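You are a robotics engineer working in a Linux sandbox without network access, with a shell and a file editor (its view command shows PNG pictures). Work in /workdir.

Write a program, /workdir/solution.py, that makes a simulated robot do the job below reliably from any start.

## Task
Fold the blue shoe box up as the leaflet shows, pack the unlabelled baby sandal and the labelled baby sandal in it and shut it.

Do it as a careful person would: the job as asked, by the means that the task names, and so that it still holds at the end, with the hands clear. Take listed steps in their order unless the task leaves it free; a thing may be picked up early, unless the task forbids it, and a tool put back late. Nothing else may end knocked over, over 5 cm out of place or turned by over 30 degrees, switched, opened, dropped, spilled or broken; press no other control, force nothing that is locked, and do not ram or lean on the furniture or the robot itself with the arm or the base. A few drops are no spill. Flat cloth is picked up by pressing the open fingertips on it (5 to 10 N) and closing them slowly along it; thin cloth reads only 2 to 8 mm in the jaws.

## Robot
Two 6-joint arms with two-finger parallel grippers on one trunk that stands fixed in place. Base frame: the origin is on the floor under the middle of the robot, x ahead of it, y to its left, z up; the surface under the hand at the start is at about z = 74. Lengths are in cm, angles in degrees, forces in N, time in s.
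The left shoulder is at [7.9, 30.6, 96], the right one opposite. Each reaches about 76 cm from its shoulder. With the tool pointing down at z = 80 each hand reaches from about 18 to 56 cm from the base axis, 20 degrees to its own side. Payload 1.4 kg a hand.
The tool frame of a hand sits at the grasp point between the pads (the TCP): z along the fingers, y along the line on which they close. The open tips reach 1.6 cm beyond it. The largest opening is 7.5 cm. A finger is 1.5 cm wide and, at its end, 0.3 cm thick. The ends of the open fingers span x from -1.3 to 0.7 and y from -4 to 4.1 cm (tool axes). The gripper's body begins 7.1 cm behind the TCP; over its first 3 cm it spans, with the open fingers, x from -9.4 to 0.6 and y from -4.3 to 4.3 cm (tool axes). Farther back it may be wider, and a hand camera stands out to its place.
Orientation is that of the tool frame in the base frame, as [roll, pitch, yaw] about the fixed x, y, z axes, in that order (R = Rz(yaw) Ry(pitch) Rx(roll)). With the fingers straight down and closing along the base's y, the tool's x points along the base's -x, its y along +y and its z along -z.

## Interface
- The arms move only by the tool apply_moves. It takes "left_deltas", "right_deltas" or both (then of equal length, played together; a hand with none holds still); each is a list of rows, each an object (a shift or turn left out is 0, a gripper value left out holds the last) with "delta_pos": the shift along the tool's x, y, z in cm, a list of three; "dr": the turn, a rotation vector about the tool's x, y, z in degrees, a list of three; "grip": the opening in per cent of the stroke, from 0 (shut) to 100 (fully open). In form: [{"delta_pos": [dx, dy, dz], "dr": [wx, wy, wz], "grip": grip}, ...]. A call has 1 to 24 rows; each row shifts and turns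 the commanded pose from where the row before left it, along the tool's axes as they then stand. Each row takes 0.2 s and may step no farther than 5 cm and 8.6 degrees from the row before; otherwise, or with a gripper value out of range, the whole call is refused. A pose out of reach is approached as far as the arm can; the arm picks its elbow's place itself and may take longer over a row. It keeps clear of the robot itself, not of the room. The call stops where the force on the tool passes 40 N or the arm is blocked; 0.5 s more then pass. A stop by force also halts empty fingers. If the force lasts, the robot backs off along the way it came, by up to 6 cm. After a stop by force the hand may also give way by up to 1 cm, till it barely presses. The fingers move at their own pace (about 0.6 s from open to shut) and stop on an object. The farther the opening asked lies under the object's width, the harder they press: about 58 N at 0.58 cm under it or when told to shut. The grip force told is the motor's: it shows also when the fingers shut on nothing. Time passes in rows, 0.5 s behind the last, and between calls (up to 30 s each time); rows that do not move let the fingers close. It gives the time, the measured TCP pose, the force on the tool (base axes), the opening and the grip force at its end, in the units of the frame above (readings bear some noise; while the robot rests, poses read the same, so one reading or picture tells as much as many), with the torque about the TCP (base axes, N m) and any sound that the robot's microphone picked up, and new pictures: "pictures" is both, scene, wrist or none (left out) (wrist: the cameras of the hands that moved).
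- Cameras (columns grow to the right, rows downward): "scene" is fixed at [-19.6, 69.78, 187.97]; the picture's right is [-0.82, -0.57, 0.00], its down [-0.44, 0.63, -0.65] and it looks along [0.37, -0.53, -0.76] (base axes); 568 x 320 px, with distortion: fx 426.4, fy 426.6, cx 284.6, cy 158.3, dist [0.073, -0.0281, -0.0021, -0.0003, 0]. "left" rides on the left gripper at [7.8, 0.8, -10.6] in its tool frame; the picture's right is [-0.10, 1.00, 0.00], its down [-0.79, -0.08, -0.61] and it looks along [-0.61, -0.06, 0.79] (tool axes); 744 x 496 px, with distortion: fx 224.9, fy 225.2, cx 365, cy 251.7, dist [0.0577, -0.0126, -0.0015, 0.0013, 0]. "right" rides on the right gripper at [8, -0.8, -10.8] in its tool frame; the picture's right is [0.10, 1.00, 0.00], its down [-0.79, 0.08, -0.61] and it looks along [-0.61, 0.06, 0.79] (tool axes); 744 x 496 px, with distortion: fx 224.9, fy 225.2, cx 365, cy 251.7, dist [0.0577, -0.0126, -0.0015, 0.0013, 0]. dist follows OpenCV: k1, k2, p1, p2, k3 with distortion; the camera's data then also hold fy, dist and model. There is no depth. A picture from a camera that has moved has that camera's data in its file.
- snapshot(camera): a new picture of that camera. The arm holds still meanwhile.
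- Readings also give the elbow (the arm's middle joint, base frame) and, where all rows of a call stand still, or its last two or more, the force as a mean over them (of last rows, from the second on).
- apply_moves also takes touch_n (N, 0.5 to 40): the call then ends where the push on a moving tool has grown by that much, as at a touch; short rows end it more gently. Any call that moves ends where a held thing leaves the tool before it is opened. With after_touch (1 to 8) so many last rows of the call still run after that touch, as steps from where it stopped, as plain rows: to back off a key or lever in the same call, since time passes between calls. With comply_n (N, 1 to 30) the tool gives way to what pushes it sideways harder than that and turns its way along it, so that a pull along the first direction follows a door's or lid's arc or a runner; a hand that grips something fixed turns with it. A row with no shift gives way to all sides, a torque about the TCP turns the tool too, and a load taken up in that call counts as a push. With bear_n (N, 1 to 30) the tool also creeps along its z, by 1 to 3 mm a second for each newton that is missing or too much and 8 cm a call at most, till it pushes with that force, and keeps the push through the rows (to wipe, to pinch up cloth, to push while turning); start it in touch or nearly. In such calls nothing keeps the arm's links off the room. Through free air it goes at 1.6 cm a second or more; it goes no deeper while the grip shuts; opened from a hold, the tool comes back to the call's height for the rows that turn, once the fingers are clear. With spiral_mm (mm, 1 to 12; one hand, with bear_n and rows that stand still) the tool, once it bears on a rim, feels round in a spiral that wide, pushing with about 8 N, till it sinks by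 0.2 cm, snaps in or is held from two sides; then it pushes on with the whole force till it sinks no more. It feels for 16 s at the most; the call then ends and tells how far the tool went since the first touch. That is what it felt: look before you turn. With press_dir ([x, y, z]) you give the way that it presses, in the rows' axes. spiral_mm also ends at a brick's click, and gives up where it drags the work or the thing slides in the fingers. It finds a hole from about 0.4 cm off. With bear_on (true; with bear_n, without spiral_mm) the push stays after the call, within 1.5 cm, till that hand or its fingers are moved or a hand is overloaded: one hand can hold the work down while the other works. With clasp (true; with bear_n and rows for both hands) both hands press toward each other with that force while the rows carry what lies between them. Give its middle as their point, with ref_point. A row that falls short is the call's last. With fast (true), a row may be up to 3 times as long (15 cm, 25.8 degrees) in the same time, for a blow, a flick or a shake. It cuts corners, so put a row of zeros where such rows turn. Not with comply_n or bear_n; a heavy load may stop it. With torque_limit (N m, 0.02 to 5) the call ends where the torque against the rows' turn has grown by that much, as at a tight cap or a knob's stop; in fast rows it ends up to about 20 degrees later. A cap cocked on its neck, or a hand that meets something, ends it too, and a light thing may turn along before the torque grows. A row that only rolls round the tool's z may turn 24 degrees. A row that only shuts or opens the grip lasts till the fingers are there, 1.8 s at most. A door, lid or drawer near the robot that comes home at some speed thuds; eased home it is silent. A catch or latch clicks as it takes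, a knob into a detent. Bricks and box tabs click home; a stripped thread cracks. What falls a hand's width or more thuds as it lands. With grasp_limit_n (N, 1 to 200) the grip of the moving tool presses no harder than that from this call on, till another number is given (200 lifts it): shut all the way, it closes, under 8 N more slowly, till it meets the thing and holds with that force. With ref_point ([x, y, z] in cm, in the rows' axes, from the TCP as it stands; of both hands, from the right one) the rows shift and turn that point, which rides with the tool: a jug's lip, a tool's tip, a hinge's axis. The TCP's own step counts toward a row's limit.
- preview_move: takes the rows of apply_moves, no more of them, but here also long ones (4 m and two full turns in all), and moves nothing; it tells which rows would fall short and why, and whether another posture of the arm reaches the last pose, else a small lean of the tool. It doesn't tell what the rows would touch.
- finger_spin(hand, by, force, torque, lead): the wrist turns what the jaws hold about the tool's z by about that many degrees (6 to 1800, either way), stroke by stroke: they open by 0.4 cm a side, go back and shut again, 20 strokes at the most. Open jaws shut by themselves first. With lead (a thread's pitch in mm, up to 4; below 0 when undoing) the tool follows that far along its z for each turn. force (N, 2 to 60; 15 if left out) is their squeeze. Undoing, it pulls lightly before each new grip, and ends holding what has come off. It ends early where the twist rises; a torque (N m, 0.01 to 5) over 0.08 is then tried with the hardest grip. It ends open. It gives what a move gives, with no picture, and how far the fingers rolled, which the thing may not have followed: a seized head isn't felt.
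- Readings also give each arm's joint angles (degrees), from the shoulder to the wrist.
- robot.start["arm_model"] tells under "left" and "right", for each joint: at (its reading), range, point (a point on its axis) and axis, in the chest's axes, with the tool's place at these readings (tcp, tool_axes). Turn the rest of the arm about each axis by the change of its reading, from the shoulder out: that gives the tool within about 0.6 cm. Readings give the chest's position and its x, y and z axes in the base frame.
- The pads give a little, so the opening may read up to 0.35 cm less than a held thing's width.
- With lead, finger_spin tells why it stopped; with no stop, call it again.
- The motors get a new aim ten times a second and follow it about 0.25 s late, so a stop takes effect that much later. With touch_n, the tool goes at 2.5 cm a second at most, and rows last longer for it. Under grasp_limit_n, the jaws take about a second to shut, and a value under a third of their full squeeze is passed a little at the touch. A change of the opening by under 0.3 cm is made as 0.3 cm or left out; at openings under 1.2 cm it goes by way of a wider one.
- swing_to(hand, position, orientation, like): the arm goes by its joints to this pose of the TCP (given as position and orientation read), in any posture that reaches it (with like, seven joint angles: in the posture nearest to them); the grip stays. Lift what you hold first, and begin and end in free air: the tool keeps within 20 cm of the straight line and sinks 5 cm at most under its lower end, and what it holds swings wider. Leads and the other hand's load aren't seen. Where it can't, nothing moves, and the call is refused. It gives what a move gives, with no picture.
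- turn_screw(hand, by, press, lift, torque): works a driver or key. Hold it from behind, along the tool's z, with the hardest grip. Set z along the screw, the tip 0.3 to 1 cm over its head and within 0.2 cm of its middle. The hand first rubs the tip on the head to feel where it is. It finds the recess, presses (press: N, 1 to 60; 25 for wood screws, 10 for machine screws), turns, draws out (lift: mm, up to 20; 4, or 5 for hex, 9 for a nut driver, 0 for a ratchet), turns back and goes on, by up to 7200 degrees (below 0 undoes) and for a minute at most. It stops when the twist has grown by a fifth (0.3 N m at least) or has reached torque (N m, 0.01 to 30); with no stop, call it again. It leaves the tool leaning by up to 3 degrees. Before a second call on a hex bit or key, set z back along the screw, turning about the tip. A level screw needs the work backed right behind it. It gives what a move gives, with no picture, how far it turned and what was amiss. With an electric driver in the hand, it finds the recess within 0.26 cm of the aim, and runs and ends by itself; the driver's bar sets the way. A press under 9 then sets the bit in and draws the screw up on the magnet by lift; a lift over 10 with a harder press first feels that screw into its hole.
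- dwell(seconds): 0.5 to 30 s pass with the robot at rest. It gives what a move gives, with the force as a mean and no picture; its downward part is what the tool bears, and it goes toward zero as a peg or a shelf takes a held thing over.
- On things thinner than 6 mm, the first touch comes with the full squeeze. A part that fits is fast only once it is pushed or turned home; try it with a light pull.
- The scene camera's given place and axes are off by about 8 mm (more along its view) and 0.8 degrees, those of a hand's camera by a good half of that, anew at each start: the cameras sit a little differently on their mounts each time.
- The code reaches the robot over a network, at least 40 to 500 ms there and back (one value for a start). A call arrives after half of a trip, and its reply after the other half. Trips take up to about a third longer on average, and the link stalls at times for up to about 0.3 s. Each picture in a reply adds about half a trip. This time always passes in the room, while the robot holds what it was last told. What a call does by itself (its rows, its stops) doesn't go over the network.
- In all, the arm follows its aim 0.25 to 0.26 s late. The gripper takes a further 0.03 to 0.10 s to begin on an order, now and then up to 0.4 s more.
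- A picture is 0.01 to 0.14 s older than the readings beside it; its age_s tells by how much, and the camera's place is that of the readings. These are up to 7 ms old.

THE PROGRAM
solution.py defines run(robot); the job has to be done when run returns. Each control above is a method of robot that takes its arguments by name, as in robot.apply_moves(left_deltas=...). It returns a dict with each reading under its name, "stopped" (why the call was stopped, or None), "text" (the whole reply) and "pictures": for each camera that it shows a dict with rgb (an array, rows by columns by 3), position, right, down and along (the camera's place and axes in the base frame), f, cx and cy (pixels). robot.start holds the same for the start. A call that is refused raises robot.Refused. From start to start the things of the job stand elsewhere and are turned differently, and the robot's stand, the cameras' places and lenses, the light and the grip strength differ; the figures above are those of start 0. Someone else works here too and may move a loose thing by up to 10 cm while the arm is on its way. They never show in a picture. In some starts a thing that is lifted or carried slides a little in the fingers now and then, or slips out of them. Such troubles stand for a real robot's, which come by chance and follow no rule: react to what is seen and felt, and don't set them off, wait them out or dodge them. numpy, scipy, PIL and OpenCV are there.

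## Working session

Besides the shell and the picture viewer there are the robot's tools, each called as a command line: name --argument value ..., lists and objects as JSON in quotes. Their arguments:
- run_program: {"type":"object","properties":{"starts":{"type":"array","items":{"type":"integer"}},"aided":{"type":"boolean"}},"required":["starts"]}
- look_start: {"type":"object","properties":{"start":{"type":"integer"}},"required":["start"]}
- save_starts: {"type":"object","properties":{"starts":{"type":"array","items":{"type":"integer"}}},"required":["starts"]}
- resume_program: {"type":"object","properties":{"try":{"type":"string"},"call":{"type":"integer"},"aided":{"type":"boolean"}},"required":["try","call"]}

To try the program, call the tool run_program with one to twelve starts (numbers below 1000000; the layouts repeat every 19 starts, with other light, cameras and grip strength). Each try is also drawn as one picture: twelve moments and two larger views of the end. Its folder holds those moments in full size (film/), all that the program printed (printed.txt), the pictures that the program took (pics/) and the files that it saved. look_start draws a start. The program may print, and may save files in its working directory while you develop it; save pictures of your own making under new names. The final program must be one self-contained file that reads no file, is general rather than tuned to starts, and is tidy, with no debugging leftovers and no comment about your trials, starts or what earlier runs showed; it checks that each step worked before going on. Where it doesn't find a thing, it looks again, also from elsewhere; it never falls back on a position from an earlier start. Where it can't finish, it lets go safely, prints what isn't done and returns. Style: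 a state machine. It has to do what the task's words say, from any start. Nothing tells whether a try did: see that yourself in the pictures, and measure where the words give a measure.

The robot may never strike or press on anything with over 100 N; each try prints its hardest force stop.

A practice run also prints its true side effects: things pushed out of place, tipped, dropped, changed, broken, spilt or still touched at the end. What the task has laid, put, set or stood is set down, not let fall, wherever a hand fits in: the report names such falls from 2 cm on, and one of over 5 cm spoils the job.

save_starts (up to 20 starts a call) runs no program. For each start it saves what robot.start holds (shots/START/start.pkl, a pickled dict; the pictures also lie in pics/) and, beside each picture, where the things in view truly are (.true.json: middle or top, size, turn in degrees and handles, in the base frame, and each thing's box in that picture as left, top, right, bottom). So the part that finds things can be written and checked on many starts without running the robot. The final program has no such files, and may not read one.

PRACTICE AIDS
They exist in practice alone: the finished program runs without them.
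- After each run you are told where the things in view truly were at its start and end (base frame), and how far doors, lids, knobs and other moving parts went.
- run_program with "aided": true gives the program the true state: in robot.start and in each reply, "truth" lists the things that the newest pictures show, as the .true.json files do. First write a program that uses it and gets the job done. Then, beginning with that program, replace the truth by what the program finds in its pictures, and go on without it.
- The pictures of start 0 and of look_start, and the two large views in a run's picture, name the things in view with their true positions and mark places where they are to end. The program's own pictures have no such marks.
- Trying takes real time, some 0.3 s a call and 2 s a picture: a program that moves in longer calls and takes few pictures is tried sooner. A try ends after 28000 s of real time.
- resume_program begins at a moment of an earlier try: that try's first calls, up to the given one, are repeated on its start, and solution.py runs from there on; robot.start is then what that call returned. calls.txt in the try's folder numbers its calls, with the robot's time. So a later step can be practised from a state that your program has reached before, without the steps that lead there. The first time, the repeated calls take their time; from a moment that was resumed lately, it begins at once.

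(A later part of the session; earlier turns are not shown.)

```bash
cd /workdir && cat s/c_model.py s/f_hands.py
```

```text
# ---------------------------------------------------------------- cameras

class Camera:
    def __init__(self, p, R, lens, size):
        self.p, self.R, self.lens, self.size = p, R, lens, size

    @classmethod
    def of(cls, shot):
        lens = vec(shot['f'], shot['fy'], shot['cx'], shot['cy'], *shot['dist'])
        R = np.column_stack([shot['right'], shot['down'], shot['along']])
        return cls(vec(*shot['position']), R, lens, shot['rgb'].shape[1::-1])

    def mirrored(self):
        lens = self.lens.copy()
        lens[2], lens[7] = self.size[0] - 1 - lens[2], -lens[7]
        return Camera(FLIP @ self.p, FLIP @ self.R * vec(-1, 1, 1), lens, self.size)

    def moved(self, change):
        return Camera(self.p + change[:3], from_rotvec(change[3:6]) @ self.R, self.lens, self.size)

    def on(self, p, R):
        """This camera, carried by a frame with the pose p, R."""
        return Camera(p + R @ self.p, R @ self.R, self.lens, self.size)

    def within(self, p, R):
        """This camera, expressed in a frame with the pose p, R."""
        return self.on(-R.T @ p, R.T)

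    def project(self, points):
        fx, fy, cx, cy, k1, k2, p1, p2, k3 = self.lens
        local = (points - self.p) @ self.R
        x, y = np.moveaxis(local[..., :2] / np.maximum(local[..., 2:], 1e-3), -1, 0)
        r2 = np.minimum(x * x + y * y, 4.5)
        gain = 1 + r2 * (k1 + r2 * (k2 + r2 * k3))
        return np.stack([(x * gain + 2 * p1 * x * y + p2 * (r2 + 2 * x * x)) * fx + cx,
                         (y * gain + 2 * p2 * x * y + p1 * (r2 + 2 * y * y)) * fy + cy], -1)

    def rays(self, pixels):
        fx, fy, cx, cy = self.lens[:4]
        matrix = np.array([[fx, 0, cx], [0, fy, cy], [0, 0, 1]])
        flat = cv2.undistortPointsIter(np.asarray(pixels, float).reshape(-1, 1, 2), matrix,
                                       self.lens[4:], None, None, (3, 30, 1e-7)).reshape(-1, 2)
        return np.column_stack([flat, np.ones(len(flat))]) @ self.R.T


# ---------------------------------------------------------------- the box

CARD = 0.17


def both_halves(*corners):
    return list(corners) + [(-x, y) for x, y in corners[::-1]]


def make_panels():
    """Name: (parent, outward direction, corners) on the flat blank; the hinge is at corner 0.

    The base's hinge is the edge on which the tray tips forward.
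    """
    panels = {
        'base': (None, (0, 1), both_halves((8.62, -9.05), (8.62, 9.06))),
        'front wall': ('base', (0, -1), both_halves((8.6, -9.05), (8.6, -15.7))),
        'wall top': ('front wall', (0, -1), both_halves((8.35, -15.7), (8.35, -16.3))),
        'inner wall': ('wall top', (0, -1), both_halves((8.35, -16.3), (8.0, -22.8))),
        'back wall': ('base', (0, 1), both_halves((8.6, 9.06), (8.6, 15.72))),
        'lid': ('back wall', (0, 1), both_halves((8.23, 15.72), (8.23, 32.98))),
        'flap': ('lid', (0, 1), both_halves((7.9, 32.98), (6.7, 38.9)))}
    side = [(8.62, -8.73), (15.3, -8.73), (15.3, 8.73), (8.62, 8.73)]
    ear = [(8.9, 8.76), (15.2, 8.76), (15.2, 12.95), (14.35, 14.76), (8.9, 14.76)]
    wing = [(8.23, 16.15), (9.4, 16.45), (10.6, 17.3), (11.8, 18.6), (13.0, 20.4), (14.2, 22.7),
            (14.2, 30.2), (8.23, 32.6)]
    for name, sx in (('near', -1), ('far', 1)):
        panels[name + ' side'] = ('base', (sx, 0), [(sx * x, y) for x, y in side])
        panels[name + ' wing'] = ('lid', (sx, 0), [(sx * x, y) for x, y in wing])
        for end, sy in (('front', -1), ('back', 1)):
            panels['%s %s ear' % (name, end)] = (name + ' side', (0, sy),
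                                                 [(sx * x, sy * y) for x, y in ear])
    return panels


class Panel:
    def __init__(self, parent, out, corners):
        self.parent = parent
        self.corners = np.column_stack([corners, np.zeros(len(corners))])
        self.hinge = self.corners[0]
        self.axis = np.cross(vec(*out, 0), UP)
        sides = np.roll(self.corners, -1, 0) - self.corners
        lengths = np.linalg.norm(sides, axis=1)
        normals = np.cross(sides / lengths[:, None], UP)
        self.normals = normals * np.sign(normals[0] @ (self.hinge - self.corners.mean(0)))
        self.limits = (self.normals * self.corners).sum(1)
        marks = [(corner + side * part, normal)
                 for corner, side, normal, length in zip(self.corners, sides, self.normals, lengths)
                 if length > 1.1 for part in sweep(0.4, length - 0.4, 0.6) / length]
        self.rim, self.rim_normals = map(np.array, zip(*marks))
        spots = np.mgrid[-15:16:2, -22:39:2, 0:1].reshape(3, -1).T
        self.spots = spots[self.covers(spots)]

    def covers(self, points):
        return (points @ self.normals.T <= self.limits).all(1)

    def distances(self, frame, origin, rays):
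        """How many ray lengths from the origin each ray meets this panel, if at all."""
        p, R = frame
        origin, rays = R.T @ (origin - p), rays @ R
        far = -origin[2] / (rays[:, 2] + 1e-12)
        return np.where(self.covers(origin + rays * far[:, None]) & (far > 0), far, np.inf)


PANELS = {name: Panel(*spec) for name, spec in make_panels().items()}
HINGES = list(PANELS)
ON_TABLE = UP * CARD / 2, np.eye(3)


def cut_rim(name):
    """Which points of a panel's rim lie on a cut edge, not on a crease."""
    panel = PANELS[name]
    joined = [other for key, other in PANELS.items() if key == panel.parent or other.parent == name]
    return ~np.any([other.covers(panel.rim + 0.1 * panel.rim_normals) for other in joined], 0)


CUT_RIMS = {name: cut_rim(name) for name in PANELS}


def panel_frames(angles):
    """The pose of each panel in the box frame."""
    frames = {}
    for name, panel in PANELS.items():
        p, R = frames.get(panel.parent, ON_TABLE)
        turn = from_rotvec(panel.axis * angles[name])
        frames[name] = p + R @ (panel.hinge - turn @ panel.hinge), R @ turn
    return frames


def carries(hinge, name):
    return name is not None and (name == hinge or carries(hinge, PANELS[name].parent))


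def card_spots(angles):
    """Points spread over all the card, in the box frame."""
    return np.vstack([p + PANELS[name].spots @ R.T for name, (p, R) in panel_frames(angles).items()])


class Box:
    """Where the box stands and how far each hinge is folded."""

    def __init__(self, x, y, yaw, table):
        self.origin, self.yaw = vec(x, y, table), yaw
        self.angles = dict.fromkeys(HINGES, 0.0)

    @property
    def axes(self):
        return rot_z(self.yaw)

    def at(self, *place):
        return self.origin + self.axes @ np.ravel(place)

    @property
    def place(self):
        return np.r_[self.origin[:2], self.yaw]

    def put(self, place):
        *self.origin[:2], self.yaw = place

    def local(self, points):
        return (points - self.origin) @ self.axes

    def top(self):
        return card_spots(self.angles)[:, 2].max()

    def on_panel(self, name, x, y, angles=None, flat=None):
        """Where a point of the blank is, and the axes of its panel, while one panel lies flat."""
        frames = panel_frames({**self.angles, **(angles or {})})
        (p, R), (p0, R0) = frames[name], frames.get(flat, ON_TABLE)
        return self.at(R0.T @ (p + R @ vec(x, y, 0) - p0) + UP * CARD / 2), self.axes @ R0.T @ R

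# ---------------------------------------------------------------- where the hands work

HOME = {hand: vec(30, 40 * side, 92) for hand, side in SIDE.items()}
BEHIND_LID = vec(30, 34, 100)
WORK_PLACE, INLAND_PLACE, PACK_PLACE = vec(39.5, -12.5, 0), vec(43.5, -12.5, 0), vec(39, -9, -30)
LOOKOUTS = (('right', vec(37, -8, 96), 20), ('right', vec(44, -24, 96), 50),
            ('left', vec(42, 12, 98), -50), ('right', vec(30, -24, 98), 0))


class Hold(NamedTuple):
    """Where the shut left fingers press the card on the table, in the box frame."""
    x: float
    y: float
    heading: float
    tilt: float = 0
    lean: float = 0


class Stroke(NamedTuple):
    """The pad of one open right finger swings an edge up about a hinge."""
    hinge: tuple
    edge: tuple
    heading: float
    tilt: float = 0

    @property
    def length(self):
        return np.linalg.norm(vec(*self.edge) - self.hinge)

    @property
    def out(self):
        return vec(*(vec(*self.edge) - self.hinge), 0) / self.length

    @property
    def side(self):
        return round(self.out @ rot_z(self.heading)[:, 1])

    def pad(self, opening=7.5):
        return TIP + vec(0.6, self.side * opening / 2, 0)

    def axes(self, back):
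        """Tool axes in the box frame, with the top leaning this far back from the hinge."""
        return facing(self.heading, self.tilt, -self.side * back)


class Pinch(NamedTuple):
    """Where the jaws take a panel, and which way the fingers point, on the flat blank.

    With face 1 the tool's y points up from the blank, with face -1 down.
    """
    hand: str
    panel: str
    x: float
    y: float
    way: float
    face: int
    opening: float = 5

    @property
    def axes(self):
        y, z = UP * self.face, rot_z(self.way)[:, 0]
        return np.column_stack([np.cross(y, z), y, z])


FAR_HOLD = Hold(11, 6, 54)
NEAR_PRY = Stroke((8.6, -4), (-15.3, -4), 90, 12)
NEAR_HOLD = Hold(-10.8, 4, -100, 18, 10)
FAR_SIDE = Pinch('right', 'far side', 12.6, -4, 160, 1)
RAISING = {'far side': (Hold(-3, 7, 30, 0, -20), Stroke((8.6, -4), (15.3, -4), 90, 15)),
           'near side': (Hold(1.5, 6.5, -30, 25, -21), Stroke((-8.6, -4), (-15.3, -4), 90, 15))}
EAR_HOLD = Hold(0, 35, 10)
EARS = (Pinch('right', 'near front ear', -12.9, -12.5, 0, 1),
        Pinch('right', 'far front ear', 12.9, -12.5, 180, 1),
        Pinch('right', 'far back ear', 12.9, 12.5, 190, -1),
        Pinch('right', 'near back ear', -12.9, 12.5, 0, -1))
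FRONT_HOLD = Hold(-0.5, 4.5, -10, 20, -14)
FRONT_PRY = Stroke((-1, -9.05), (-1, -22.8), 0, 8)
FRONT = Pinch('right', 'front wall', 0, -12.4, 90, 1)
WINGS = (Pinch('left', 'far wing', 12.2, 28.8, -105, -1, 6.5),
         Pinch('left', 'near wing', -12.2, 28.8, -75, 1, 6.5))
FLAP = Pinch('left', 'flap', -2.5, 36.1, -60, -1, 7.5)


def landing(p, R, force):
    """Stops that come down gently on p and then press on it."""
    return ([(p + z * UP, R) for z in (6, 3.8, 2.4, 1.6, 1, 0.5, 0)]
            + [(p, R, -push * UP) for push in (2, 4, 7, 11, 16) if push < force]
            + [(p, R, -force * UP)])


def backed(hand, p, R, *distances):
    """Stops at these distances behind a pose of the fingertips."""
    places = [p - R[:, 2] * distance for distance in distances]
    return [(place, within_reach(hand, place, R, margin=3)) for place in places]


def raised(hand, p, R, *heights):
    """Stops at these heights above a pose of the fingertips."""
    return [(p + z * UP, within_reach(hand, p + z * UP, R)) for z in heights]


def upright(hand, p, heading, tilt=0):
    """A stop with the tool as upright as the reach allows."""
    return p, within_reach(hand, p, facing(heading, tilt))


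# ---------------------------------------------------------------- looking and moving about

class Workplace:
    """What is known of the arms and the box, and the moves that all steps share."""

    def __init__(self, robot):
        self.arms = Arms(robot)
        self.calibration = Calibration(self.arms)
        self.box = Box(*WORK_PLACE, self.calibration.table)
        self.held = None  # the pose of the left fingers while they press the blank down
        self.tray = None  # where the right hand has the tray while it grips the front wall
        self.taken = None  # the hand that carries a sandal, and where that lay

    def view(self, hand):
        rgb, _ = self.arms.picture(hand)
        return View(rgb, self.calibration.camera(hand, self.arms.joints(hand)))

    def fit(self, view, angles, place=None, loose=None):
        """Fits the box to a view, from its known place or from another."""
        box = self.box if place is None else Box(*place, self.level(0))
        camera = view.camera.within(box.origin, box.axes)
        swing = np.r_[np.radians(np.cross(UP, camera.p)), UP] * 4
        spread = vec(1.5, 1.5, 0.3, 0.5, 0.5, 0.1) if self.calibration.views else vec(3, 3, 3, 5, 5, 1)
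        slack = {name: 8 if name == loose else 3 for name in HINGES if angles[name] or name == loose}
        return Fit(view, camera, angles, np.diag(spread ** 2) + np.outer(swing, swing), slack,
                   NEAR_REACHES if place is None else FAR_REACHES)

    def adopt(self, hand, view, fit):
        """Places the box so that it lies to the fingertips as the fit says."""
        box, tip, turn = self.box, self.arms.at(hand), fit.camera.R @ view.camera.R.T
        box.yaw = bearing(turn[0])
        box.origin[:2] = (tip - box.axes @ (fit.camera.p + turn @ (tip - view.camera.p)))[:2]
        box.angles['back wall'] = fit.angles['back wall'] * bool(box.angles['back wall'])

    def look(self, hand, scans=None):
        """Updates the box's place from a new picture, and hinge angles from among guesses."""
        view, angles = self.view(hand), dict(self.box.angles)
        fit = self.fit(view, angles)
        for name, guesses in (scans or {}).items():
            fit = max((self.fit(view, {**angles, name: guess}, loose=name) for guess in guesses),
                      key=score_of)
            angles[name] = fit.angles[name]
        self.seen(hand, fit, angles, scans)
        if fit.good:
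            self.box.angles = angles
            self.adopt(hand, view, fit)
        require(fit.good or (not scans and (self.held or self.tray is not None)),
                'the box is not where it was')
        return view

    def locate(self, yaws):
        """Searches the table for the box, from one lookout after another."""
        views, box = [View(*self.arms.picture('scene'))], self.box
        guesses = range(14, 91, 9) if box.angles['back wall'] else [0]
        for hand, p, heading in LOOKOUTS:
            self.arms.travel(hand, *upright(hand, p, heading, 12), height=self.clearance(), grip=7.5,
                             rest=2)
            views.append(self.view(hand))
            places = best_places(views, box.angles, self.level(0), np.arange(22, 66, 2),
                                 np.arange(-36, 20, 2), yaws)
            turned = [entry for entry in places if abs(wrap(entry[1][2] - places[0][1][2])) > 90]
            fit = max((self.fit(views[-1], {**box.angles, 'back wall': guess}, place)
                       for _, place in places[:3] + turned[:3] for guess in guesses), key=score_of)
            self.seen(hand, fit, fit.angles, places[:2] + turned[:1])
            if fit.good:
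                self.adopt(hand, views[-1], fit)
            self.go_home(hand)
            if fit.good:
                return
        raise Trouble('the box is nowhere to be seen')

    def survey(self):
        """Calibrates both arms on the flat blank."""
        arms, calibration, box = self.arms, self.calibration, self.box
        calibration.places.append(box.place)
        for hand in SIDE:
            for along, height, tilt, roll in ((8, 19, 5, 0), (8, 12, 20, 60), (0, 10, 10, -60),
                                              (16, 10, 0, 10)):
                p = box.at(0, along, height)
                away = rot_z(outward(hand, p))[:, 0]
                R = facing(outward(hand, p), tilt) @ rot_z(-roll)
                p = p + 7 * away
                while p[0] > 54 or joint_margin(inverse(hand, p - R @ TIP, R)) < 7:
                    p = p - away
                arms.travel(hand, p, R, grip=7.5, rest=2)
                calibration.add_view(hand, arms.joints(hand), arms.picture(hand)[0])
            self.go_home(hand)
        require(calibration.solve(), 'the views of the blank do not agree')
        arms.offset = {hand: calibration.errors[hand][:6] for hand in SIDE}
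        self.box = Box(*calibration.places[-1], calibration.table)

    def level(self, height):
        return self.box.origin[2] + height

    def clearance(self):
        """The height at which fingertips pass over the box."""
        return self.level(max(self.box.top() + 3.5, 10))

    def go_home(self, hand):
        height = self.clearance() if hand == 'left' else 0
        self.arms.travel(hand, HOME[hand], DOWN, height=max(height, self.level(14)))

    def pose(self, hand, p, heading, tilt=0, lean=0):
        """Tool axes with a heading in the box frame, tilted further where the reach needs it."""
        return within_reach(hand, p, facing(self.box.yaw + heading, tilt, lean))

    def hover(self, hand, x, y, z, heading, tilt=0, lean=0, grip=7.5):
        p = self.box.at(x, y, z)
        self.arms.travel(hand, p, self.pose(hand, p, heading, tilt, lean),
                         height=min(self.clearance(), p[2]), grip=grip, rest=2)

    def overview(self, scans=None):
        self.hover('right', 3, -1, 16, 10, 5)
        return self.look('right', scans)

    def withdraw(self, hand):
        """Opens the jaws a little and draws the hand back along its fingers."""
        arms = self.arms
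        arms.follow(hand, backed(hand, arms.at(hand), arms.axes(hand), 0, 0, 0, 3, 6, 8),
                    grip=arms.width[hand] + 3, grasp_limit_n=200)
```

```bash
cd /workdir && cat s/d_fit.py s/e_sandal.py s/z_dev.py; cat mk.py lg.sh
```

```text
# ---------------------------------------------------------------- seeing the box

class View:
    """A picture with its camera and what its colours show."""

    def __init__(self, rgb, camera):
        self.rgb, self.camera = rgb, camera
        red, green, blue = np.moveaxis(rgb.astype(np.float32), 2, 0)
        self.plain = blue - red
        self.ratio = self.plain / (blue + red + 12)
        self.green = (green > 1.04 * red + 2) & (green > 1.3 * blue + 3)
        self.lime = self.green & (green > 1.8 * blue + 8)
        self.table = (self.plain < -14 - 0.05 * (blue + red)) & ~self.green
        self.filled = cv2.morphologyEx(cv2.GaussianBlur(self.ratio, (0, 0), 0.8), cv2.MORPH_CLOSE,
                                       cv2.getStructuringElement(cv2.MORPH_ELLIPSE, (9, 9)))
        self.stripes = cv2.GaussianBlur((self.filled - self.ratio) * (self.filled > 0.2), (0, 0), 1.3)
        rows, columns = np.indices(red.shape)
        gripper = (rows > 215) & (abs(columns - camera.lens[2]) < rows - 140)
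        self.ground = np.float32((self.filled < 0.16) & (self.table | ~gripper))
        card = (self.filled > 0.25) & ((green < 0.78 * blue + 3) | (self.ratio < 0.25))
        self.votes = np.select([card, self.green, self.table, red > 90], np.float32([1, 0, -1, -0.4]))

    def at(self, image, points):
        """The image's values where it shows these points, 0 where it does not."""
        values = sample(image.astype(np.float32), self.camera.project(points))
        return np.nan_to_num(values) * ((points - self.camera.p) @ self.camera.R[:, 2] > 3)


def sample(image, pixels):
    pixels = pixels.astype(np.float32)
    return cv2.remap(image, pixels[..., 0], pixels[..., 1], cv2.INTER_LINEAR,
                     borderMode=cv2.BORDER_CONSTANT, borderValue=np.nan)


def nearest_card(frames, origin, rays):
    return np.min([PANELS[name].distances(frame, origin, rays)
                   for name, frame in frames.items()], 0)


def rim_points(camera, name, frame):
    """A panel's rim, the way across it in the picture and whether a raised cut face shows."""
    (p, R), panel = frame, PANELS[name]
    points, outs = p + panel.rim @ R.T, panel.rim_normals @ R.T
    rays = points - camera.p
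    across = np.cross(rays, np.cross(outs, R[:, 2]))
    across *= (np.sign((across * outs).sum(1)) / (np.linalg.norm(across, axis=1) + 1e-9))[:, None]
    faces = (rays * outs).sum(1) < -0.3 * np.linalg.norm(rays, axis=1)
    return points, across, faces & CUT_RIMS[name] & (points[:, 2] > 1), np.full(len(rays), name)


def image_normals(camera, points, across):
    along = camera.project(points + 0.01 * np.cross(across, points - camera.p) / 20)
    pixels = camera.project(points)
    normals = (along - pixels)[:, ::-1] * vec(1, -1)
    normals /= np.linalg.norm(normals, axis=1, keepdims=True) + 1e-12
    sense = np.sign(((camera.project(points + 0.01 * across) - pixels) * normals).sum(1))
    return pixels, normals * sense[:, None]


def visible_edges(camera, frames):
    """Points on the outline, and on cut edges before other card: which are which, and whose."""
    rims = [rim_points(camera, name, frame) for name, frame in frames.items()]
    points, across, cut, owners = (np.concatenate(part) for part in zip(*rims))
    rays = points - camera.p
    beside = rays + across * 0.02 * np.linalg.norm(rays, axis=1, keepdims=True)
    outline = np.isinf(nearest_card(frames, camera.p, beside))
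    cut &= nearest_card(frames, camera.p, rays) > 0.97
    keep = (outline | cut) & (rays @ camera.R[:, 2] > 3)
    points = points + across * (outline * CARD / 2)[:, None]
    return points[keep], across[keep], outline[keep], owners[keep]


def find_edges(view, pixels, normals, outline, reach):
    """How far along each normal the blue ends or a cut edge crosses it, and whether it does."""
    steps, gap = np.arange(-reach - 4, reach + 4.01, 0.5), 6
    scan = pixels[:, None] + steps[:, None] * normals[:, None]
    plain, filled, ground, stripes = (sample(level, scan) for level in
                                      (view.plain, view.filled, view.ground, view.stripes))
    drop = plain[:, gap - 2:-gap - 2] - plain[:, gap + 2:2 - gap]
    drop *= (filled[:, :-2 * gap] > 0.25) & (ground[:, 2 * gap:] > 0.5)
    strength = np.nan_to_num(np.where(outline[:, None], drop, 80 * stripes[:, gap:-gap]))
    strength *= np.exp(-0.5 * (steps[gap:-gap] / (0.8 * reach)) ** 2)
    best, rows = strength.argmax(1), np.arange(len(drop))
    window = plain[rows[:, None], best[:, None] + np.arange(2 * gap + 1)]
    share = np.clip((window - window[:, -1:]) / (window[:, :1] - window[:, -1:] + 1e-6), 0, 1)
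    offsets = steps[best] + 0.5 * np.where(outline, share.sum(1) - 0.5, gap)
    return offsets, (strength[rows, best] > 8) & np.isfinite(offsets)


NEAR_REACHES, FAR_REACHES = (20, 14, 8, 5, 3, 3), (40, 30, 20, 14, 8, 5, 3, 3)


def score_of(fit):
    return fit.score


class Fit:
    """Camera pose and hinge angles that lay the box's edges on a picture.

    The camera is in the box frame; `spread` is the covariance of its shift and turn, and
    `slack` tells how far each hinge may be from its given angle.
    """

    def __init__(self, view, camera, angles, spread, slack, reaches):
        prior = np.diag([0] * 6 + [slack.get(name, 0.3) ** -2 for name in HINGES])
        prior[:6, :6] = np.linalg.inv(spread)
        self.change, self.score, self.good = np.zeros(len(prior)), -np.inf, False
        for reach in (*reaches, None):
            self.camera = camera.moved(self.change)
            self.angles = {name: angles[name] + more for name, more in zip(HINGES, self.change[6:])}
            if reach:
                self.refine(view, prior, reach)

    def refine(self, view, prior, reach):
        camera, frames = self.camera, panel_frames(self.angles)
        points, across, outline, owners = visible_edges(camera, frames)
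        if not len(points):
            return
        pixels, normals = image_normals(camera, points, across)
        offsets, found = find_edges(view, pixels, normals, outline, reach)
        inside, outside = sample(view.votes, pixels + normals * vec(-4, 4)[:, None, None])
        wrong = (~found & np.where(outline, (inside < -0.3) | (outside > 0.5),
                                   inside * outside > 0.5)).sum()
        self.score, self.good = -np.inf, found.sum() > max(40, 2 * wrong)
        self.count, self.wrong = found.sum(), wrong  # dev
        if found.sum() < 10:
            return
        points, pixels, normals = points[found], pixels[found], normals[found]
        offsets, owners = offsets[found], owners[found]
        slope = np.column_stack([((camera.project(points + 1e-3 * e) - pixels) * normals).sum(1)
                                 for e in np.eye(3)]) / 1e-3
        columns = [-slope, -np.radians(np.cross(points - camera.p, slope))]
        for name in HINGES:
            (p, R), panel = frames[name], PANELS[name]
            motion = np.radians(np.cross(R @ panel.axis, points - p - R @ panel.hinge))
            columns.append((motion * slope).sum(1)
                           * np.isin(owners, [n for n in PANELS if carries(name, n)]))
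        jacobian, scale, step = np.column_stack(columns), max(reach / 5, 0.6), 0 * self.change
        for _ in range(4):
            misses = jacobian @ step - offsets
            weights = 1 / (scale ** 2 + misses ** 2)
            self.sureness = jacobian.T @ (jacobian * weights[:, None]) + prior
            step = step - np.linalg.solve(self.sureness, jacobian.T @ (weights * misses)
                                          + prior @ (self.change + step))
        self.change = self.change + step
        squares = np.minimum((jacobian @ step - offsets) ** 2, 4)
        self.error = np.sqrt(squares.mean())  # dev
        self.score = (1 - squares / 4).sum() - wrong - self.change @ prior @ self.change / 2


def best_places(views, angles, table, xs, ys, yaws):
    """For each yaw, the votes for the best of these places of the box, and that place."""
    spots, results = card_spots(angles), []
    origins = np.stack(np.meshgrid(xs, ys, [table]), -1).reshape(-1, 1, 3)
    for yaw in yaws:
        points = origins + spots @ rot_z(yaw).T
        votes = sum(view.at(view.votes, points) for view in views).mean(1)
        results.append((votes.max(), (*origins[votes.argmax(), 0, :2], yaw)))
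    return sorted(results, reverse=True)


# ---------------------------------------------------------------- calibrating the arms

OPEN_TIPS = np.array([[0.7, 3.9, 1.45], [0.7, -3.9, 1.45]])


def find_fingertip(bright, guess):
    """The pixel of a dark fingertip's point near the guess, or None."""
    x0, y0 = int(guess[0]) - 24, int(guess[1]) - 24
    patch = cv2.GaussianBlur(bright[y0:y0 + 48, x0:x0 + 48].astype(np.float32), (0, 0), 0.6)
    patch = cv2.resize(patch, None, fx=4, fy=4, interpolation=cv2.INTER_CUBIC)
    dark = np.percentile(patch[-24:], 12)
    behind = cv2.dilate(cv2.medianBlur(np.clip(patch, 0, 255).astype(np.uint8), 9),
                        np.ones((25, 25)))
    mask = patch < dark + np.maximum(0.5 * (behind - dark), 14)
    count, labels, stats, _ = cv2.connectedComponentsWithStats(mask.astype(np.uint8))
    rising = [k for k in range(1, count) if stats[k, 1] + stats[k, 3] == 192 and stats[k, 4] > 500]
    if not rising:
        return None
    finger = max(rising, key=lambda k: stats[k, 4])
    top = stats[finger, 1]
    columns = np.nonzero(labels[top + 4:top + 24] == finger)[1]
    if not (8 < top < 160 and 200 < len(columns) < 900):
        return None
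    return vec(x0 + (columns.mean() + 0.5) / 4 - 0.5, y0 + top / 4 - 0.5)


class Calibration:
    """Finds joint offsets, camera mounts and the table's height from views of the flat blank."""

    LIKELY = vec(1.2, 3, 3, 3.5, 2, 3.5, 0.45, 0.45, 0.45, 0.45, 0.45, 0.45)
    VIEW_NOISE = np.diag(vec(0.15, 0.15, 0.12, 0.25, 0.25, 0.17) ** 2)

    def __init__(self, arms):
        self.errors = {hand: np.zeros(12) for hand in SIDE}
        self.mounts, self.brightest, self.views, self.places, self.table = {}, {}, [], [], 74.0
        for hand in SIDE:
            rgb, camera = arms.seen(arms.robot.start['pictures'][arms.real(hand)])
            start = arms.reflect(read_pose(arms.robot.start, arms.real(hand)))
            self.mounts[hand], self.brightest[hand] = camera.within(*start), rgb.max(2)

    def camera(self, hand, joints, errors=None):
        errors = self.errors[hand] if errors is None else errors
        return self.mounts[hand].moved(errors[6:]).on(*forward(hand, joints + errors[:6]))

    def add_view(self, hand, joints, rgb):
        """Takes in a view of the blank at its latest place, made with open jaws."""
        view, flat = View(rgb, self.camera(hand, joints)), dict.fromkeys(HINGES, 0)
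        around = self.places[-1][:, None] + np.outer((1, 1, 2), np.arange(-7.5, 8, 1.5))
        guesses = [place for _, place in best_places([view], flat, self.table, *around)[:3]]
        fit = max((Fit(view, view.camera.within(vec(x, y, self.table), rot_z(yaw)), flat,
                       np.diag(vec(3, 3, 3, 8, 8, 8) ** 2), {}, FAR_REACHES)
                   for x, y, yaw in guesses + self.places[-1:]), key=score_of)
        self.brightest[hand] = np.maximum(self.brightest[hand], rgb.max(2))
        if fit.good and fit.score > 60:
            spread = 4 * np.linalg.inv(fit.sureness)[:6, :6] + self.VIEW_NOISE
            self.views.append((hand, joints, len(self.places) - 1, fit.camera,
                               np.linalg.inv(np.linalg.cholesky(spread))))
        return fit  # dev

    def solve(self):
        """Tells whether the latest views agree; those that do not are dropped."""
        tips = {hand: [find_fingertip(self.brightest[hand], pixel)
                       for pixel in self.mounts[hand].project(OPEN_TIPS)] for hand in SIDE}

        def unpack(values):
            return dict(zip(SIDE, values[:24].reshape(2, 12))), values[24], values[25:].reshape(-1, 3)

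        def misses(values):
            errors, table, places = unpack(values)
            parts = [[(table - 74) / 0.3], ((places - self.places) / vec(10, 10, 30)).ravel()]
            for hand in SIDE:
                expected = self.mounts[hand].moved(errors[hand][6:]).project(OPEN_TIPS)
                parts += [errors[hand] / self.LIKELY]
                parts += [(a - b) / 0.4 for a, b in zip(expected, tips[hand]) if b is not None]
            for hand, joints, index, seen, weight in self.views:
                x, y, yaw = places[index]
                camera = self.camera(hand, joints, errors[hand]).within(vec(x, y, table), rot_z(yaw))
                parts.append(weight @ np.r_[camera.p - seen.p, to_rotvec(camera.R @ seen.R.T)])
            return np.concatenate(parts)

        guess = np.r_[self.errors['left'], self.errors['right'], self.table, np.ravel(self.places)]
        best = least_squares(misses, guess, loss='soft_l1', f_scale=2, max_nfev=15)
        latest = [view[0] for view in self.views if view[2] == len(self.places) - 1]
        self.residuals = np.linalg.norm(best.fun[len(best.fun) - 6 * len(self.views):].reshape(-1, 6), axis=1)  # dev
        if min(map(latest.count, SIDE)) < 2 or abs(best.fun[-6 * len(latest):]).mean() > 1.5:
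            del self.views[len(self.views) - len(latest):]
            return False
        self.errors, self.table, places = unpack(best.x)
        self.places = list(places)
        return True


# ---------------------------------------------------------------- seeing the sandals

def stadium(half_length, radius, height):
    c, s = cos_sin(np.arange(7.5, 360, 15))
    return np.column_stack([np.sign(c) * (half_length - radius) + radius * c, radius * s,
                            np.full(len(c), height)])


SANDAL = np.vstack([stadium(6.7, 2.8, 0.3), stadium(6.7, 2.8, 1.6), stadium(5.6, 2, 4.3)])


class Sandal(NamedTuple):
    """The spot under a sandal's middle, the heading of its length, and how much of it shows."""
    p: np.ndarray
    heading: float
    area: float

    def spine(self):
        return self.p + np.outer(np.linspace(-4, 4, 5), rot_z(self.heading)[:, 0])


def on_level(camera, pixels, z):
    rays = camera.rays(pixels)
    return camera.p + rays * ((z - camera.p[2]) / np.minimum(rays[:, 2:], -0.05))


def see_sandals(view, table):
    """The sandals in a view, each fitted to the outline of a green patch."""
    camera, found = view.camera, []
    mask = cv2.morphologyEx(view.green.astype(np.uint8), cv2.MORPH_OPEN, np.ones((2, 2)))
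    count, labels = cv2.connectedComponents(cv2.dilate(mask, np.ones((7, 7))))
    ways = np.column_stack(cos_sin(np.arange(0, 360, 15)))
    for label in range(1, count):
        patch = (labels == label) & (mask > 0)
        if patch.sum() < 40:
            continue
        pixels = cv2.convexHull(np.argwhere(patch)[:, ::-1])[:, 0]
        if view.lime[patch].sum() < 0.2 * cv2.contourArea(pixels):
            continue
        rim = np.float32(on_level(camera, pixels, table + 2.5)[:, :2])
        (x, y), (a, b), heading = cv2.minAreaRect(rim)
        area = cv2.contourArea(rim)
        if not (25 < area < 260 and 12 < x < 78 and abs(y) < 75):
            continue
        extents = (pixels @ ways.T).max(0)

        def misses(place):
            shape = vec(*place[:2], table) + SANDAL @ rot_z(place[2]).T
            return (camera.project(shape) @ ways.T).max(0) - extents

        place = least_squares(misses, (x, y, heading + 90 * (b > a)), loss='soft_l1', f_scale=3).x
        found.append(Sandal(vec(*place[:2], table), place[2], area))
    return found

# ---------------------------------------------------------------- development only
import pickle, base64, sys, traceback, zlib
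np.set_printoptions(precision=1, suppress=True, linewidth=170)
_LOG = open('log.txt', 'w')
def log(*a):
    _LOG.write(' '.join(str(x) for x in a) + '\n'); _LOG.flush()
def fmt(v): return '(' + ' '.join('%.1f' % x for x in v) + ')'
def short(k): return ''.join(w[0] for w in k.split()).upper() if k not in ('far wing', 'flap') else {'far wing': 'FWi', 'flap': 'FL'}[k]
def fang(A): return ' '.join('%s=%.0f' % (short(k), v) for k, v in A.items() if abs(v) > 1.9)
class Halt(Exception): pass
class Spy:
    def __init__(s, robot):
        s.r = robot; s.start = robot.start; s.Refused = robot.Refused; s.things = {}; s.n = 0; s.time = 0; s.absorb(robot.start)
    def absorb(s, r):
        s.last = r; s.time = r.get('time', s.time)
        for t in r.get('truth', []): s.things[t['name']] = t
        if r.get('stopped') or any('reach' in k for k in r): log('!! STOP', r['time'], r['stopped'], [str(r[k])[-160:] for k in r if 'reach' in k], where())
        for k in r if 'time' in r else ():
            if not k.startswith(('left_', 'right_', 'chest', 'left joints', 'right joints')) and k not in ('time', 'stopped', 'text', 'pictures', 'truth', 'arm_model'): log('!! KEY', r.get('time'), k, str(r[k])[:110], where(1))
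        return r
    def __getattr__(s, name):
        def call(**k):
            s.n += 1
            return s.absorb(getattr(s.r, name)(**k))
        return call
def where(n=3):
    f = sys._getframe(); o = []
    while f:
        if isinstance(f.f_locals.get('self'), Job) and f.f_code.co_name != 'work': o.append(f.f_code.co_name + ':' + str(f.f_lineno))
        f = f.f_back
    return '<'.join(o[:n])
def plain(x):
    if isinstance(x, Camera): return ('CAM', x.__dict__)
    if type(x) in (list, tuple): return type(x)(plain(v) for v in x)
    if type(x) is dict: return {k: plain(v) for k, v in x.items()}
    return x
def rich(x):
    if type(x) is tuple and len(x) == 2 and type(x[0]) is str and x[0] == 'CAM': return Camera(**x[1])
    if type(x) in (list, tuple): return type(x)(rich(v) for v in x)
    if type(x) is dict: return {k: rich(v) for k, v in x.items()}
    return x
class Dev(Job):
    limit, until, troubles, k, c, count, state = 3, None, 0, 0, 0, 0, None
    def true_angles(s):
        A = {}
        for n, t in s.arms.robot.things.items():
            if 'now' in t and 'shoe box' in n:
                n = n.replace('blue shoe box ', '').replace('lid ', '')
                a, b = ('far', 'near') if s.arms.mirrored else ('near', 'far')
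                A[n.replace('left', a).replace('right', b)] = t['now']
        return A
    def true_box(s):
        b = s.arms.robot.things.get('blue shoe box')
        if b is None: return None
        x, y, z = b['centre']
        return vec(x, -y, wrap(180 - b['yaw']), b['tilt']) if s.arms.mirrored else vec(x, y, b['yaw'], b['tilt'])
    def true_sandals(s):
        m = -1 if s.arms.mirrored else 1
        return ' '.join(n[0].upper() + fmt([t['centre'][0], m * t['centre'][1], t['centre'][2] - 74, wrap(m * (t['yaw'] + 90), 180), t.get('tilt', 0)]) for n, t in s.arms.robot.things.items() if n.endswith('baby sandal'))
    def note(s, tag, hand=None, point=TIP, every=1, sandals=False):
        s.count += 1
        if s.count % every: return
        a = s.arms; t = s.true_box(); o = ['##', tag, a.robot.time]
        if hand:
            p, R = a.true_pose(hand, a.sent[hand])
            o += [hand[0], fmt(a.at(hand, point) - 74 * UP if sandals else s.box.local(a.at(hand, point))), 'lag', fmt(s.box.axes.T @ (p + R @ point - a.at(hand, point))), 'w', a.width[hand]]
        log(*o, '' if t is None else fmt(t), s.true_sandals() if sandals else fang(s.true_angles()))
        if tag.startswith('TROUBLE'):
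            log('   at', ' < '.join('%s:%d' % (f.name, f.lineno) for f in traceback.extract_tb(sys.exc_info()[2])[::-1][:5]))
            if not DRY: s.arms.picture('scene')
            s.troubles += 1
            if s.troubles >= s.limit: raise Halt()
    def view(s, hand):
        v = Job.view(s, hand)
        if not DRY:
            s.k += 1
            pickle.dump(dict(hand=hand, rgb=v.rgb, cam=v.camera.__dict__, box=dict(s.box.__dict__), true=s.true_box(), angles=s.true_angles(), things=s.arms.robot.things, mirrored=s.arms.mirrored,
                             pose={h: (s.arms.at(h, 0 * TIP), s.arms.axes(h), s.arms.width[h]) for h in SIDE}, time=s.arms.robot.time, where=where()), open('view%03d.pkl' % s.k, 'wb'))
        return v
    def seen(s, hand, fit, angles, scans):
        t, T = s.true_box(), s.true_angles(); s.pending = ['look', s.k, hand[0], s.arms.robot.time, '%d/%d e%.1f' % (getattr(fit, 'count', 0), getattr(fit, 'wrong', 0), getattr(fit, 'error', 9)), '' if fit.good else 'BAD']
        s.pending += [fang({k: v for k, v in angles.items() if k in scans})] if type(scans) is dict else [] if scans is None else [' '.join('%.2f%s' % (a, fmt(b)) for a, b in scans)]
        s.pending += ['| dA', fang({k: angles[k] - T[k] for k in T if abs(angles[k] - T[k]) > 4})] if T else []
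        if not fit.good: log(*s.pending, '' if t is None else fmt(t)); s.pending = None
    def adopt(s, hand, view, fit):
        Job.adopt(s, hand, view, fit); t = s.true_box()
        log(*s.pending, 'box', fmt(s.box.place), '' if t is None else 'err ' + fmt(s.box.place - t[:3]))
    def survey(s):
        try: Job.survey(s)
        finally:
            c = s.calibration; t = s.true_box()
            log('calib', len(c.views), getattr(c, 'residuals', None), '%.2f' % c.table, fmt(s.box.place), '' if t is None else 'err ' + fmt(s.box.place - t[:3]))
    def save(s, name, lost=False):
        if isinstance(name, State):
            s.state = name.name; name = name.name.lower()
            if s.until == s.state: s.until = None; s.save(name); raise Halt()
        s.c += 1; name = '%s%d' % (name, s.c)
        log('CHECKPOINT', name, s.arms.robot.time, 'lost' * lost)
        c = dict(s.calibration.__dict__); c['brightest'] = {h: b.copy() for h, b in (c['brightest'] or {}).items()}
        for b in c['brightest'].values(): b[:190] = 0; b[340:] = 0; b[:, :230] = 0; b[:, 520:] = 0
        if len(c['places']) > 1 and s.state != 'LAY_OUT': c['brightest'] = {}
        rest = {k: v for k, v in s.__dict__.items() if k in ('held', 'tray', 'taken', 'state', 'c') or k not in ('arms', 'calibration', 'box', 'pending', 'k', 'count', 'troubles', 'limit', 'until')}
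        pickle.dump(dict(arms={k: v for k, v in s.arms.__dict__.items() if k not in ('robot', 'reply', 'read', 'width')}, cal=plain(c), box=s.box.__dict__, rest=rest, things=s.arms.robot.things, time=s.arms.robot.time, lost=lost), open(name + '.ck', 'wb'))
    def load(s, robot, d):
        s.arms = Arms(robot); s.arms.__dict__.update(d['arms']); s.arms.take(robot.start); s.__dict__.update(d['rest'])
        robot.things = {**d['things'], **robot.things}; robot.time = d['time']
        s.calibration = Calibration.__new__(Calibration); s.calibration.__dict__.update(rich(d['cal']))
        s.box = Box(0, 0, 0, 74); s.box.__dict__.update(d['box'])
DRY = None
def run(robot):
    robot = Spy(robot)
    if STATE: j = Dev.__new__(Dev); j.load(robot, pickle.loads(zlib.decompress(base64.b64decode(STATE))))
    else: j = Dev(robot); j.state = 'SEARCH'
    globals()['JOB'] = j
    try: main(j); log('END', robot.time, robot.n, 'calls', j.troubles, 'troubles', fang(j.true_angles()))
    except Halt: log('HALT', robot.time, fang(j.true_angles()))
    except Exception:
        log('!! EXC', traceback.format_exc()[-700:])
        if DRY: raise
import sys,base64,pickle,glob,re,zlib
# mk.py 'python body of main(j)' [run checkpoint]   (GO = j.work(State[j.state]))
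body=sys.argv[1].replace('GO','j.work(State[j.state])'); state='None'
if body.endswith('.py'): body=open(body).read()
else: body='def main(j):\n'+''.join('    '+l+'\n' for l in body.split('\n'))
if len(sys.argv)>2:
    run,name=sys.argv[2:4]; f=sorted(glob.glob(f'runs/{run}*/{name}*.ck'))[0]; run=f.rsplit('/',1)[0]; b=open(f,'rb').read(); state=repr(base64.b64encode(zlib.compress(b)).decode()); t=pickle.loads(b)['time']
    print(f,[l.strip() for l in open(f'{run}/calls.txt') if abs(float(l.split()[1])-t)<0.06])
open('solution.py','w').write(''.join(open(f).read() for f in sorted(glob.glob('s/[a-z]_*.py')))+f'STATE={state}\n'+body)
#!/bin/bash
# lg.sh RUN regex width lines
for d in /workdir/runs/$1*/; do echo "== $(basename $d) $(date +%T)"; grep -E "${2:-.}" $d/log.txt | sed -E 's/ (IW|WT|FW|NS|FS|NFE|FFE|NBE|FBE)=(8[6-9]|9[0-2])\b//g; s/-0\.0\b/0/g; s/\( /(/g' | cut -c1-${3:-200} | head -${4:-70}; done
```

resume_program --try "061_start3" --call 150 --aided true

```text
start 3: the program ran to its end; ended at 770 s after 121 calls; force stops 0; side effects: bx box is still touched; picture: runs/062_start3/film.png
truly, at the start (base frame, cm): blue shoe box middle [51.7, -16.1, 74.1], turned 18.0 degrees; unlabelled baby sandal middle [40.7, 33.8, 76.6], turned -51.0 degrees; blue shoe box inside top [51.6, -16.0, 74.2], turned 18.0 degrees; labelled baby sandal middle [46.1, -45.6, 76.6], turned 119.0 degrees; blue shoe box left side middle [40.3, -19.9, 74.1], turned to -0.0 degrees (shut 90.0, open 0.0); blue shoe box left back ear middle [36.7, -8.7, 74.1], turned to 0.0 degrees (shut 90.0, open 0.0); blue shoe box left front ear middle [44.0, -31.0, 74.1], turned to -0.0 degrees (shut 90.0, open 0.0); blue shoe box back wall middle [47.8, -4.3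, 74.1], turned to -0.0 degrees (shut 90.0, open 0.0); blue shoe box front wall middle [55.6, -27.9, 74.1], turned to -0.0 degrees (shut 90.0, open 0.0); blue shoe box left lid wing middle [33.6, 4.0, 74.1], turned to 0.0 degrees (shut 90.0, open 0.0); blue shoe box wall top middle [56.7, -31.3, 74.1], turned to -0.0 degrees (shut 90.0, open 0.0); folded child t-shirt middle [50.1, 60.8, 79.1], turned -90.0 degrees; blue shoe box inner wall middle [57.8, -34.7, 74.1], turned to -0.0 degrees (shut 90.0, open 0.0); blue shoe box lid flap middle [40.4, 17.9, 74.1], turned to 0.0 degrees (shut 90.0, open 0.0); folded child t-shirt middle [50.3, 61.5, 77.1], turned -89.0 degrees; blue shoe box lid middle [44.0, 7.0, 74.1], turned to -0.0 degrees (shut 90.0, open 0.0)
truly, at the end (base frame, cm): blue shoe box middle [38.6, -13.0, 74.1], turned -2.0 degrees; blue shoe box inside top [38.6, -12.9, 74.2], turned -2.0 degrees; labelled baby sandal middle [49.6, -52.0, 76.6], turned 116.0 degrees; blue shoe box left back ear middle [33.1, -3.9, 77.6], turned to 87.0 degrees (shut 90.0, open 0.0); blue shoe box back wall middle [39.0, -0.6, 74.2], turned to 1.2 degrees (shut 90.0, open 0.0); blue shoe box right back ear middle [44.9, -4.4, 77.7], turned to 88.3 degrees (shut 90.0, open 0.0); blue shoe box left side middle [29.8, -12.7, 77.5], turned to 86.9 degrees (shut 90.0, open 0.0); blue shoe box right side middle [47.6, -13.3, 77.4], turned to 84.1 degrees (shut 90.0, open 0.0); blue shoe box inner wall middle [37.9, -32.6, 74.3], turned to 0.3 degrees (shut 90.0, open 0.0); blue shoe box wall top middle [38.1, -29.0, 74.2], turned to 0.2 degrees (shut 90.0, open 0.0); blue shoe box left front ear middle [32.4, -21.7, 77.6], turned to 87.3 degrees (shut 90.0, open 0.0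); blue shoe box front wall middle [38.2, -25.4, 74.2], turned to 0.6 degrees (shut 90.0, open 0.0); blue shoe box right front ear middle [44.3, -22.4, 77.7], turned to 82.9 degrees (shut 90.0, open 0.0); blue shoe box lid middle [39.5, 11.3, 74.2], turned to -1.6 degrees (shut 90.0, open 0.0); blue shoe box left lid wing middle [28.6, 12.1, 74.2], turned to 1.1 degrees (shut 90.0, open 0.0); blue shoe box right lid wing middle [50.3, 11.3, 74.2], turned to 0.9 degrees (shut 90.0, open 0.0)
truly, parts that move: blue shoe box left side turns from 90 (shut) to 0 (open) degrees: -0 at the start, -1.6 to 145.7 on the way, 86.9 at the end; blue shoe box left back ear turns from 90 (shut) to 0 (open) degrees: 0 at the start, -22 to 146 on the way, 87 at the end; blue shoe box left front ear turns from 90 (shut) to 0 (open) degrees: -0 at the start, -22 to 146.9 on the way, 87.3 at the end; blue shoe box back wall turns from 90 (shut) to 0 (open) degrees: -0 at the start, -0.2 to 16.8 on the way, 1.2 at the end; blue shoe box front wall turns from 90 (shut) to 0 (open) degrees: -0 at the start, -1.2 to 4.6 on the way, 0.6 at the end; blue shoe box left lid wing turns from 90 (shut) to 0 (open) degrees: 0 at the start, 0 to 4.6 on the way, 1.1 at the end; blue shoe box wall top turns from 90 (shut) to 0 (open) degrees: -0 at the start, -0 to 6.1 on the way, 0.2 at the end; blue shoe box inner wall turns from 90 (shut) to 0 (open) degrees: -0 at the start, -0 to 5.8 on the way, 0.3 at the end
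folding the near side up: the near side lies flat again
folding and locking the front wall: the inner wall lies flat again
```

```bash
cd /workdir && ./lg.sh 062 . 200 110
```

```text
== 062_start3 06:21:34
CHECKPOINT near_side9 381.7 
look 1 r 385.7 214/49 e0.8  | dA FBE=4 FFE=4 box (39.4 -12.8 3.7) err (-0.4 0.0 0.7)
## pinched 391.2 r (8.9 -4.1 4.4) lag (-0.1 0.1 -0.3) w 0.17 (39.9 -12.9 4.0 0.0) FBE=-12 FFE=-12
look 2 l 398.6 130/5 e0.6  | dA FBE=4 FFE=4 box (43.3 -12.8 0.8) err (-0.1 -0.5 -0.2)
## held 403.5 l (-11.1 4.4 0.1) lag (-5.2 7.3 -6.6) w 0.0 (43.4 -12.4 1.0 0.0) FBE=-12 FFE=-12
## bent 418.2 r (2.7 -4.0 15.7) lag (-0.3 0 0.6) w 0.17 (41.1 -12.4 1.0 42.0) NS=42 BW=16 NW=5 L=4 FBE=-12 FS=61 FFE=-12
CHECKPOINT ajar_near10 439.8 
look 3 l 444.2 171/10 e0.6  | dA FBE=4 FFE=4 box (40.8 -12.9 0.7) err (-0.2 -0.4 -0.3)
## held 449.0 l (1.0 6.9 -0.2) lag (-6.6 8.1 -8.4) w 0.0 (41.0 -12.5 1.0 0.0) NS=9 FBE=-12 FFE=-12
look 4 r 453.1 85/2 e0.3  NS=4 | dA NS=-5 FBE=4 FFE=4 box (40.7 -12.2 0.6) err (-0.3 0.3 -0.4)
## TROUBLE NEAR_SIDE: the near side lies flat again 453.1 (41.0 -12.5 1.0 0.0) NS=9 FBE=-12 FFE=-12
   at require:23 < fold_side:1596 < near_side:1605 < work:1766
CHECKPOINT near_side11 467.1 lost
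look 5 r 471.1 241/7 e0.6  1.16(40.0 -12.0 0.0) 1.07(40.0 -12.0 -6.0) | dA  box (41.1 -12.5 0.6) err (0.0 -0.1 -0.4)
look 6 r 480.1 240/35 e0.7  | dA NS=-5 FBE=4 FFE=4 box (40.7 -12.4 1.1) err (-0.4 0.0 0.1)
## pinched 485.5 r (8.9 -3.9 4.2) lag (-0.2 -0.1 -0.2) w 0.17 (41.2 -12.4 1.0 0.0) NS=9 FBE=-12 FFE=-12
look 7 l 492.7 127/5 e0.6  | dA NS=-5 FBE=4 FFE=4 box (43.5 -12.8 0.8) err (0 -0.5 -0.2)
## held 497.6 l (-11.1 4.3 0.1) lag (-5.2 7.4 -6.7) w 0.0 (43.6 -12.3 1.0 0.0) FBE=-12 FFE=-12
## bent 512.4 r (2.7 -3.8 15.7) lag (-0.3 -0.2 0.7) w 0.17 (41.2 -12.4 1.0 43.0) NS=43 BW=17 NW=4 L=3 FBE=-12 FS=61 FFE=-12
CHECKPOINT ajar_near12 534.3 
look 8 l 538.5 171/10 e0.6  | dA FBE=4 FFE=4 box (40.5 -13.1 0.5) err (-0.2 -0.4 -0.5)
## held 543.4 l (1.1 7.0 -0.2) lag (-6.6 8.1 -8.3) w 0.0 (40.7 -12.7 1.0 0.0) NS=9 FBE=-12 FFE=-12
look 9 r 547.4 82/2 e0.3  NS=5 | dA NS=-4 FBE=4 FFE=4 box (40.4 -12.4 0.5) err (-0.3 0.3 -0.5)
## half 557.5 r (-13.5 -4.1 2.8) lag (5.5 1.1 1.1) w 7.49 (40.9 -12.7 1.0 0.0) NS=38 L=-2 FBE=-12 FFE=-12
## creased 572.1 r (-4.2 -3.8 2.7) lag (1.2 -0.5 -0.8) w 2.98 (41.1 -12.7 2.0 0.0) NS=146 NBE=-22 NFE=-22 FBE=-12 FFE=-12
look 10 r 576.5 186/22 e0.9  | dA NBE=9 NFE=9 FBE=4 FFE=4 box (40.6 -11.2 1.5) err (-0.5 1.5 -0.5)
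CHECKPOINT ears13 588.5 
look 11 l 591.2 130/3 e0.7  | dA FBE=4 FFE=4 box (40.4 -12.9 1.2) err (-0.7 -0.2 -0.8)
## held 596.0 l (0.1 35.2 -0.1) lag (-1.0 0.4 -2.2) w 0.0 (41.1 -12.7 2.0 0.0) NBE=-9 NFE=-9 FBE=-12 FFE=-12
look 12 r 599.7 163/12 e0.6  | dA FBE=4 FFE=4 box (40.6 -12.7 1.9) err (-0.5 0.0 -0.1)
## pinched 604.8 r (-8.2 -12.2 4.4) lag (0.4 -0.1 0) w 0.14 (41.0 -12.8 2.0 0.0) NBE=-9 NFE=15 FBE=-12 FFE=-12
## bent 621.6 r (-6.9 -6.0 4.5) lag (0.2 0.3 -0.1) w 0.14 (41.0 -12.8 2.0 0.0) NBE=-9 NFE=147 FBE=-12 FFE=-12
look 13 r 631.0 212/54 e1.0  | dA FBE=4 FFE=4 box (40.6 -13.3 1.3) err (-0.4 -0.5 -0.7)
## pinched 636.1 r (7.8 -12.3 4.0) lag (0 -0.1 0.4) w 0.17 (41.0 -12.8 2.0 0.0) NBE=-9 FBE=-12 FFE=15
## bent 652.9 r (6.0 -5.5 4.1) lag (0.8 -0.1 0.3) w 0.19 (40.6 -12.8 1.0 0.0) NBE=-9 FBE=-12 FFE=140
look 14 r 662.6 170/10 e0.6  | dA FBE=4 FFE=7 box (40.5 -12.9 1.1) err (-0.1 -0.1 0.1)
## pinched 667.8 r (6.5 11.9 3.9) lag (0.6 0.5 0.2) w 0.24 (39.2 -13.0 -1.0 0.0) NBE=-9 FBE=17 FFE=83
## bent 684.6 r (5.8 5.3 4.2) lag (0.9 0.3 0.2) w 0.17 (39.2 -13.0 -1.0 3.0) NBE=-9 BW=4 FBE=148 FS=85 FFE=83
look 15 r 693.9 147/14 e0.8  | dA FFE=7 box (38.5 -12.9 -2.0) err (-0.7 0.2 -1.0)
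## pinched 698.9 r (-7.7 12.5 4.5) lag (-0.1 -0.1 -0.1) w 0.14 (38.6 -13.0 -2.0 0.0) NBE=15 FS=84 FFE=83
## bent 715.8 r (-6.8 5.3 4.3) lag (0.0 0.3 0.1) w 0.14 (38.6 -13.0 -2.0 2.0) NBE=146 BW=3 FS=84 FFE=83
look 16 r 723.7 242/9 e0.6  NFE=85 NBE=93 FFE=81 | dA NBE=6 FBE=4 box (38.3 -13.0 -2.4) err (-0.3 0.0 -0.4)
CHECKPOINT front14 732.5 
look 17 l 737.1 254/9 e0.7  | dA NBE=6 FBE=4 box (38.4 -13.2 -2.0) err (-0.2 -0.2 0)
## held 741.9 l (-0.9 5.0 -0.1) lag (-6.4 7.9 -7.6) w 0.0 (38.6 -13.0 -2.0 0.0) FS=84 FFE=83
look 18 r 743.9 215/3 e0.5  | dA NBE=6 FBE=4 box (38.0 -13.0 -2.1) err (-0.6 0 -0.1)
## pushed 0.29 752.1 r (-1.2 -22.5 -0.1) lag (-0.5 2.6 -0.5) w 7.49 (38.6 -13.0 -2.0 0.0) FS=84 FFE=83
## pried 754.6 r (-1.2 -22.2 2.3) lag (-0.3 2.4 0.4) w 7.49 (38.6 -13.0 -2.0 0.0) FW=5 WT=6 IW=6 FS=84 FFE=83
## pried 757.5 r (-1.2 -18.2 7.2) lag (0.2 -0.1 0.4) w 7.44 (38.6 -13.0 -2.0 0.0) FS=84 FFE=83
look 19 r 768.6 207/0 e0.6  WT=2 | dA NBE=6 FBE=4 box (38.0 -13.0 -2.0) err (-0.6 0.0 0)
## TROUBLE FRONT: the inner wall lies flat again 768.6 (38.6 -13.0 -2.0 0.0) FS=84 FFE=83
   at require:23 < front:1631 < work:1766
HALT 768.6 FS=84 FFE=83
```

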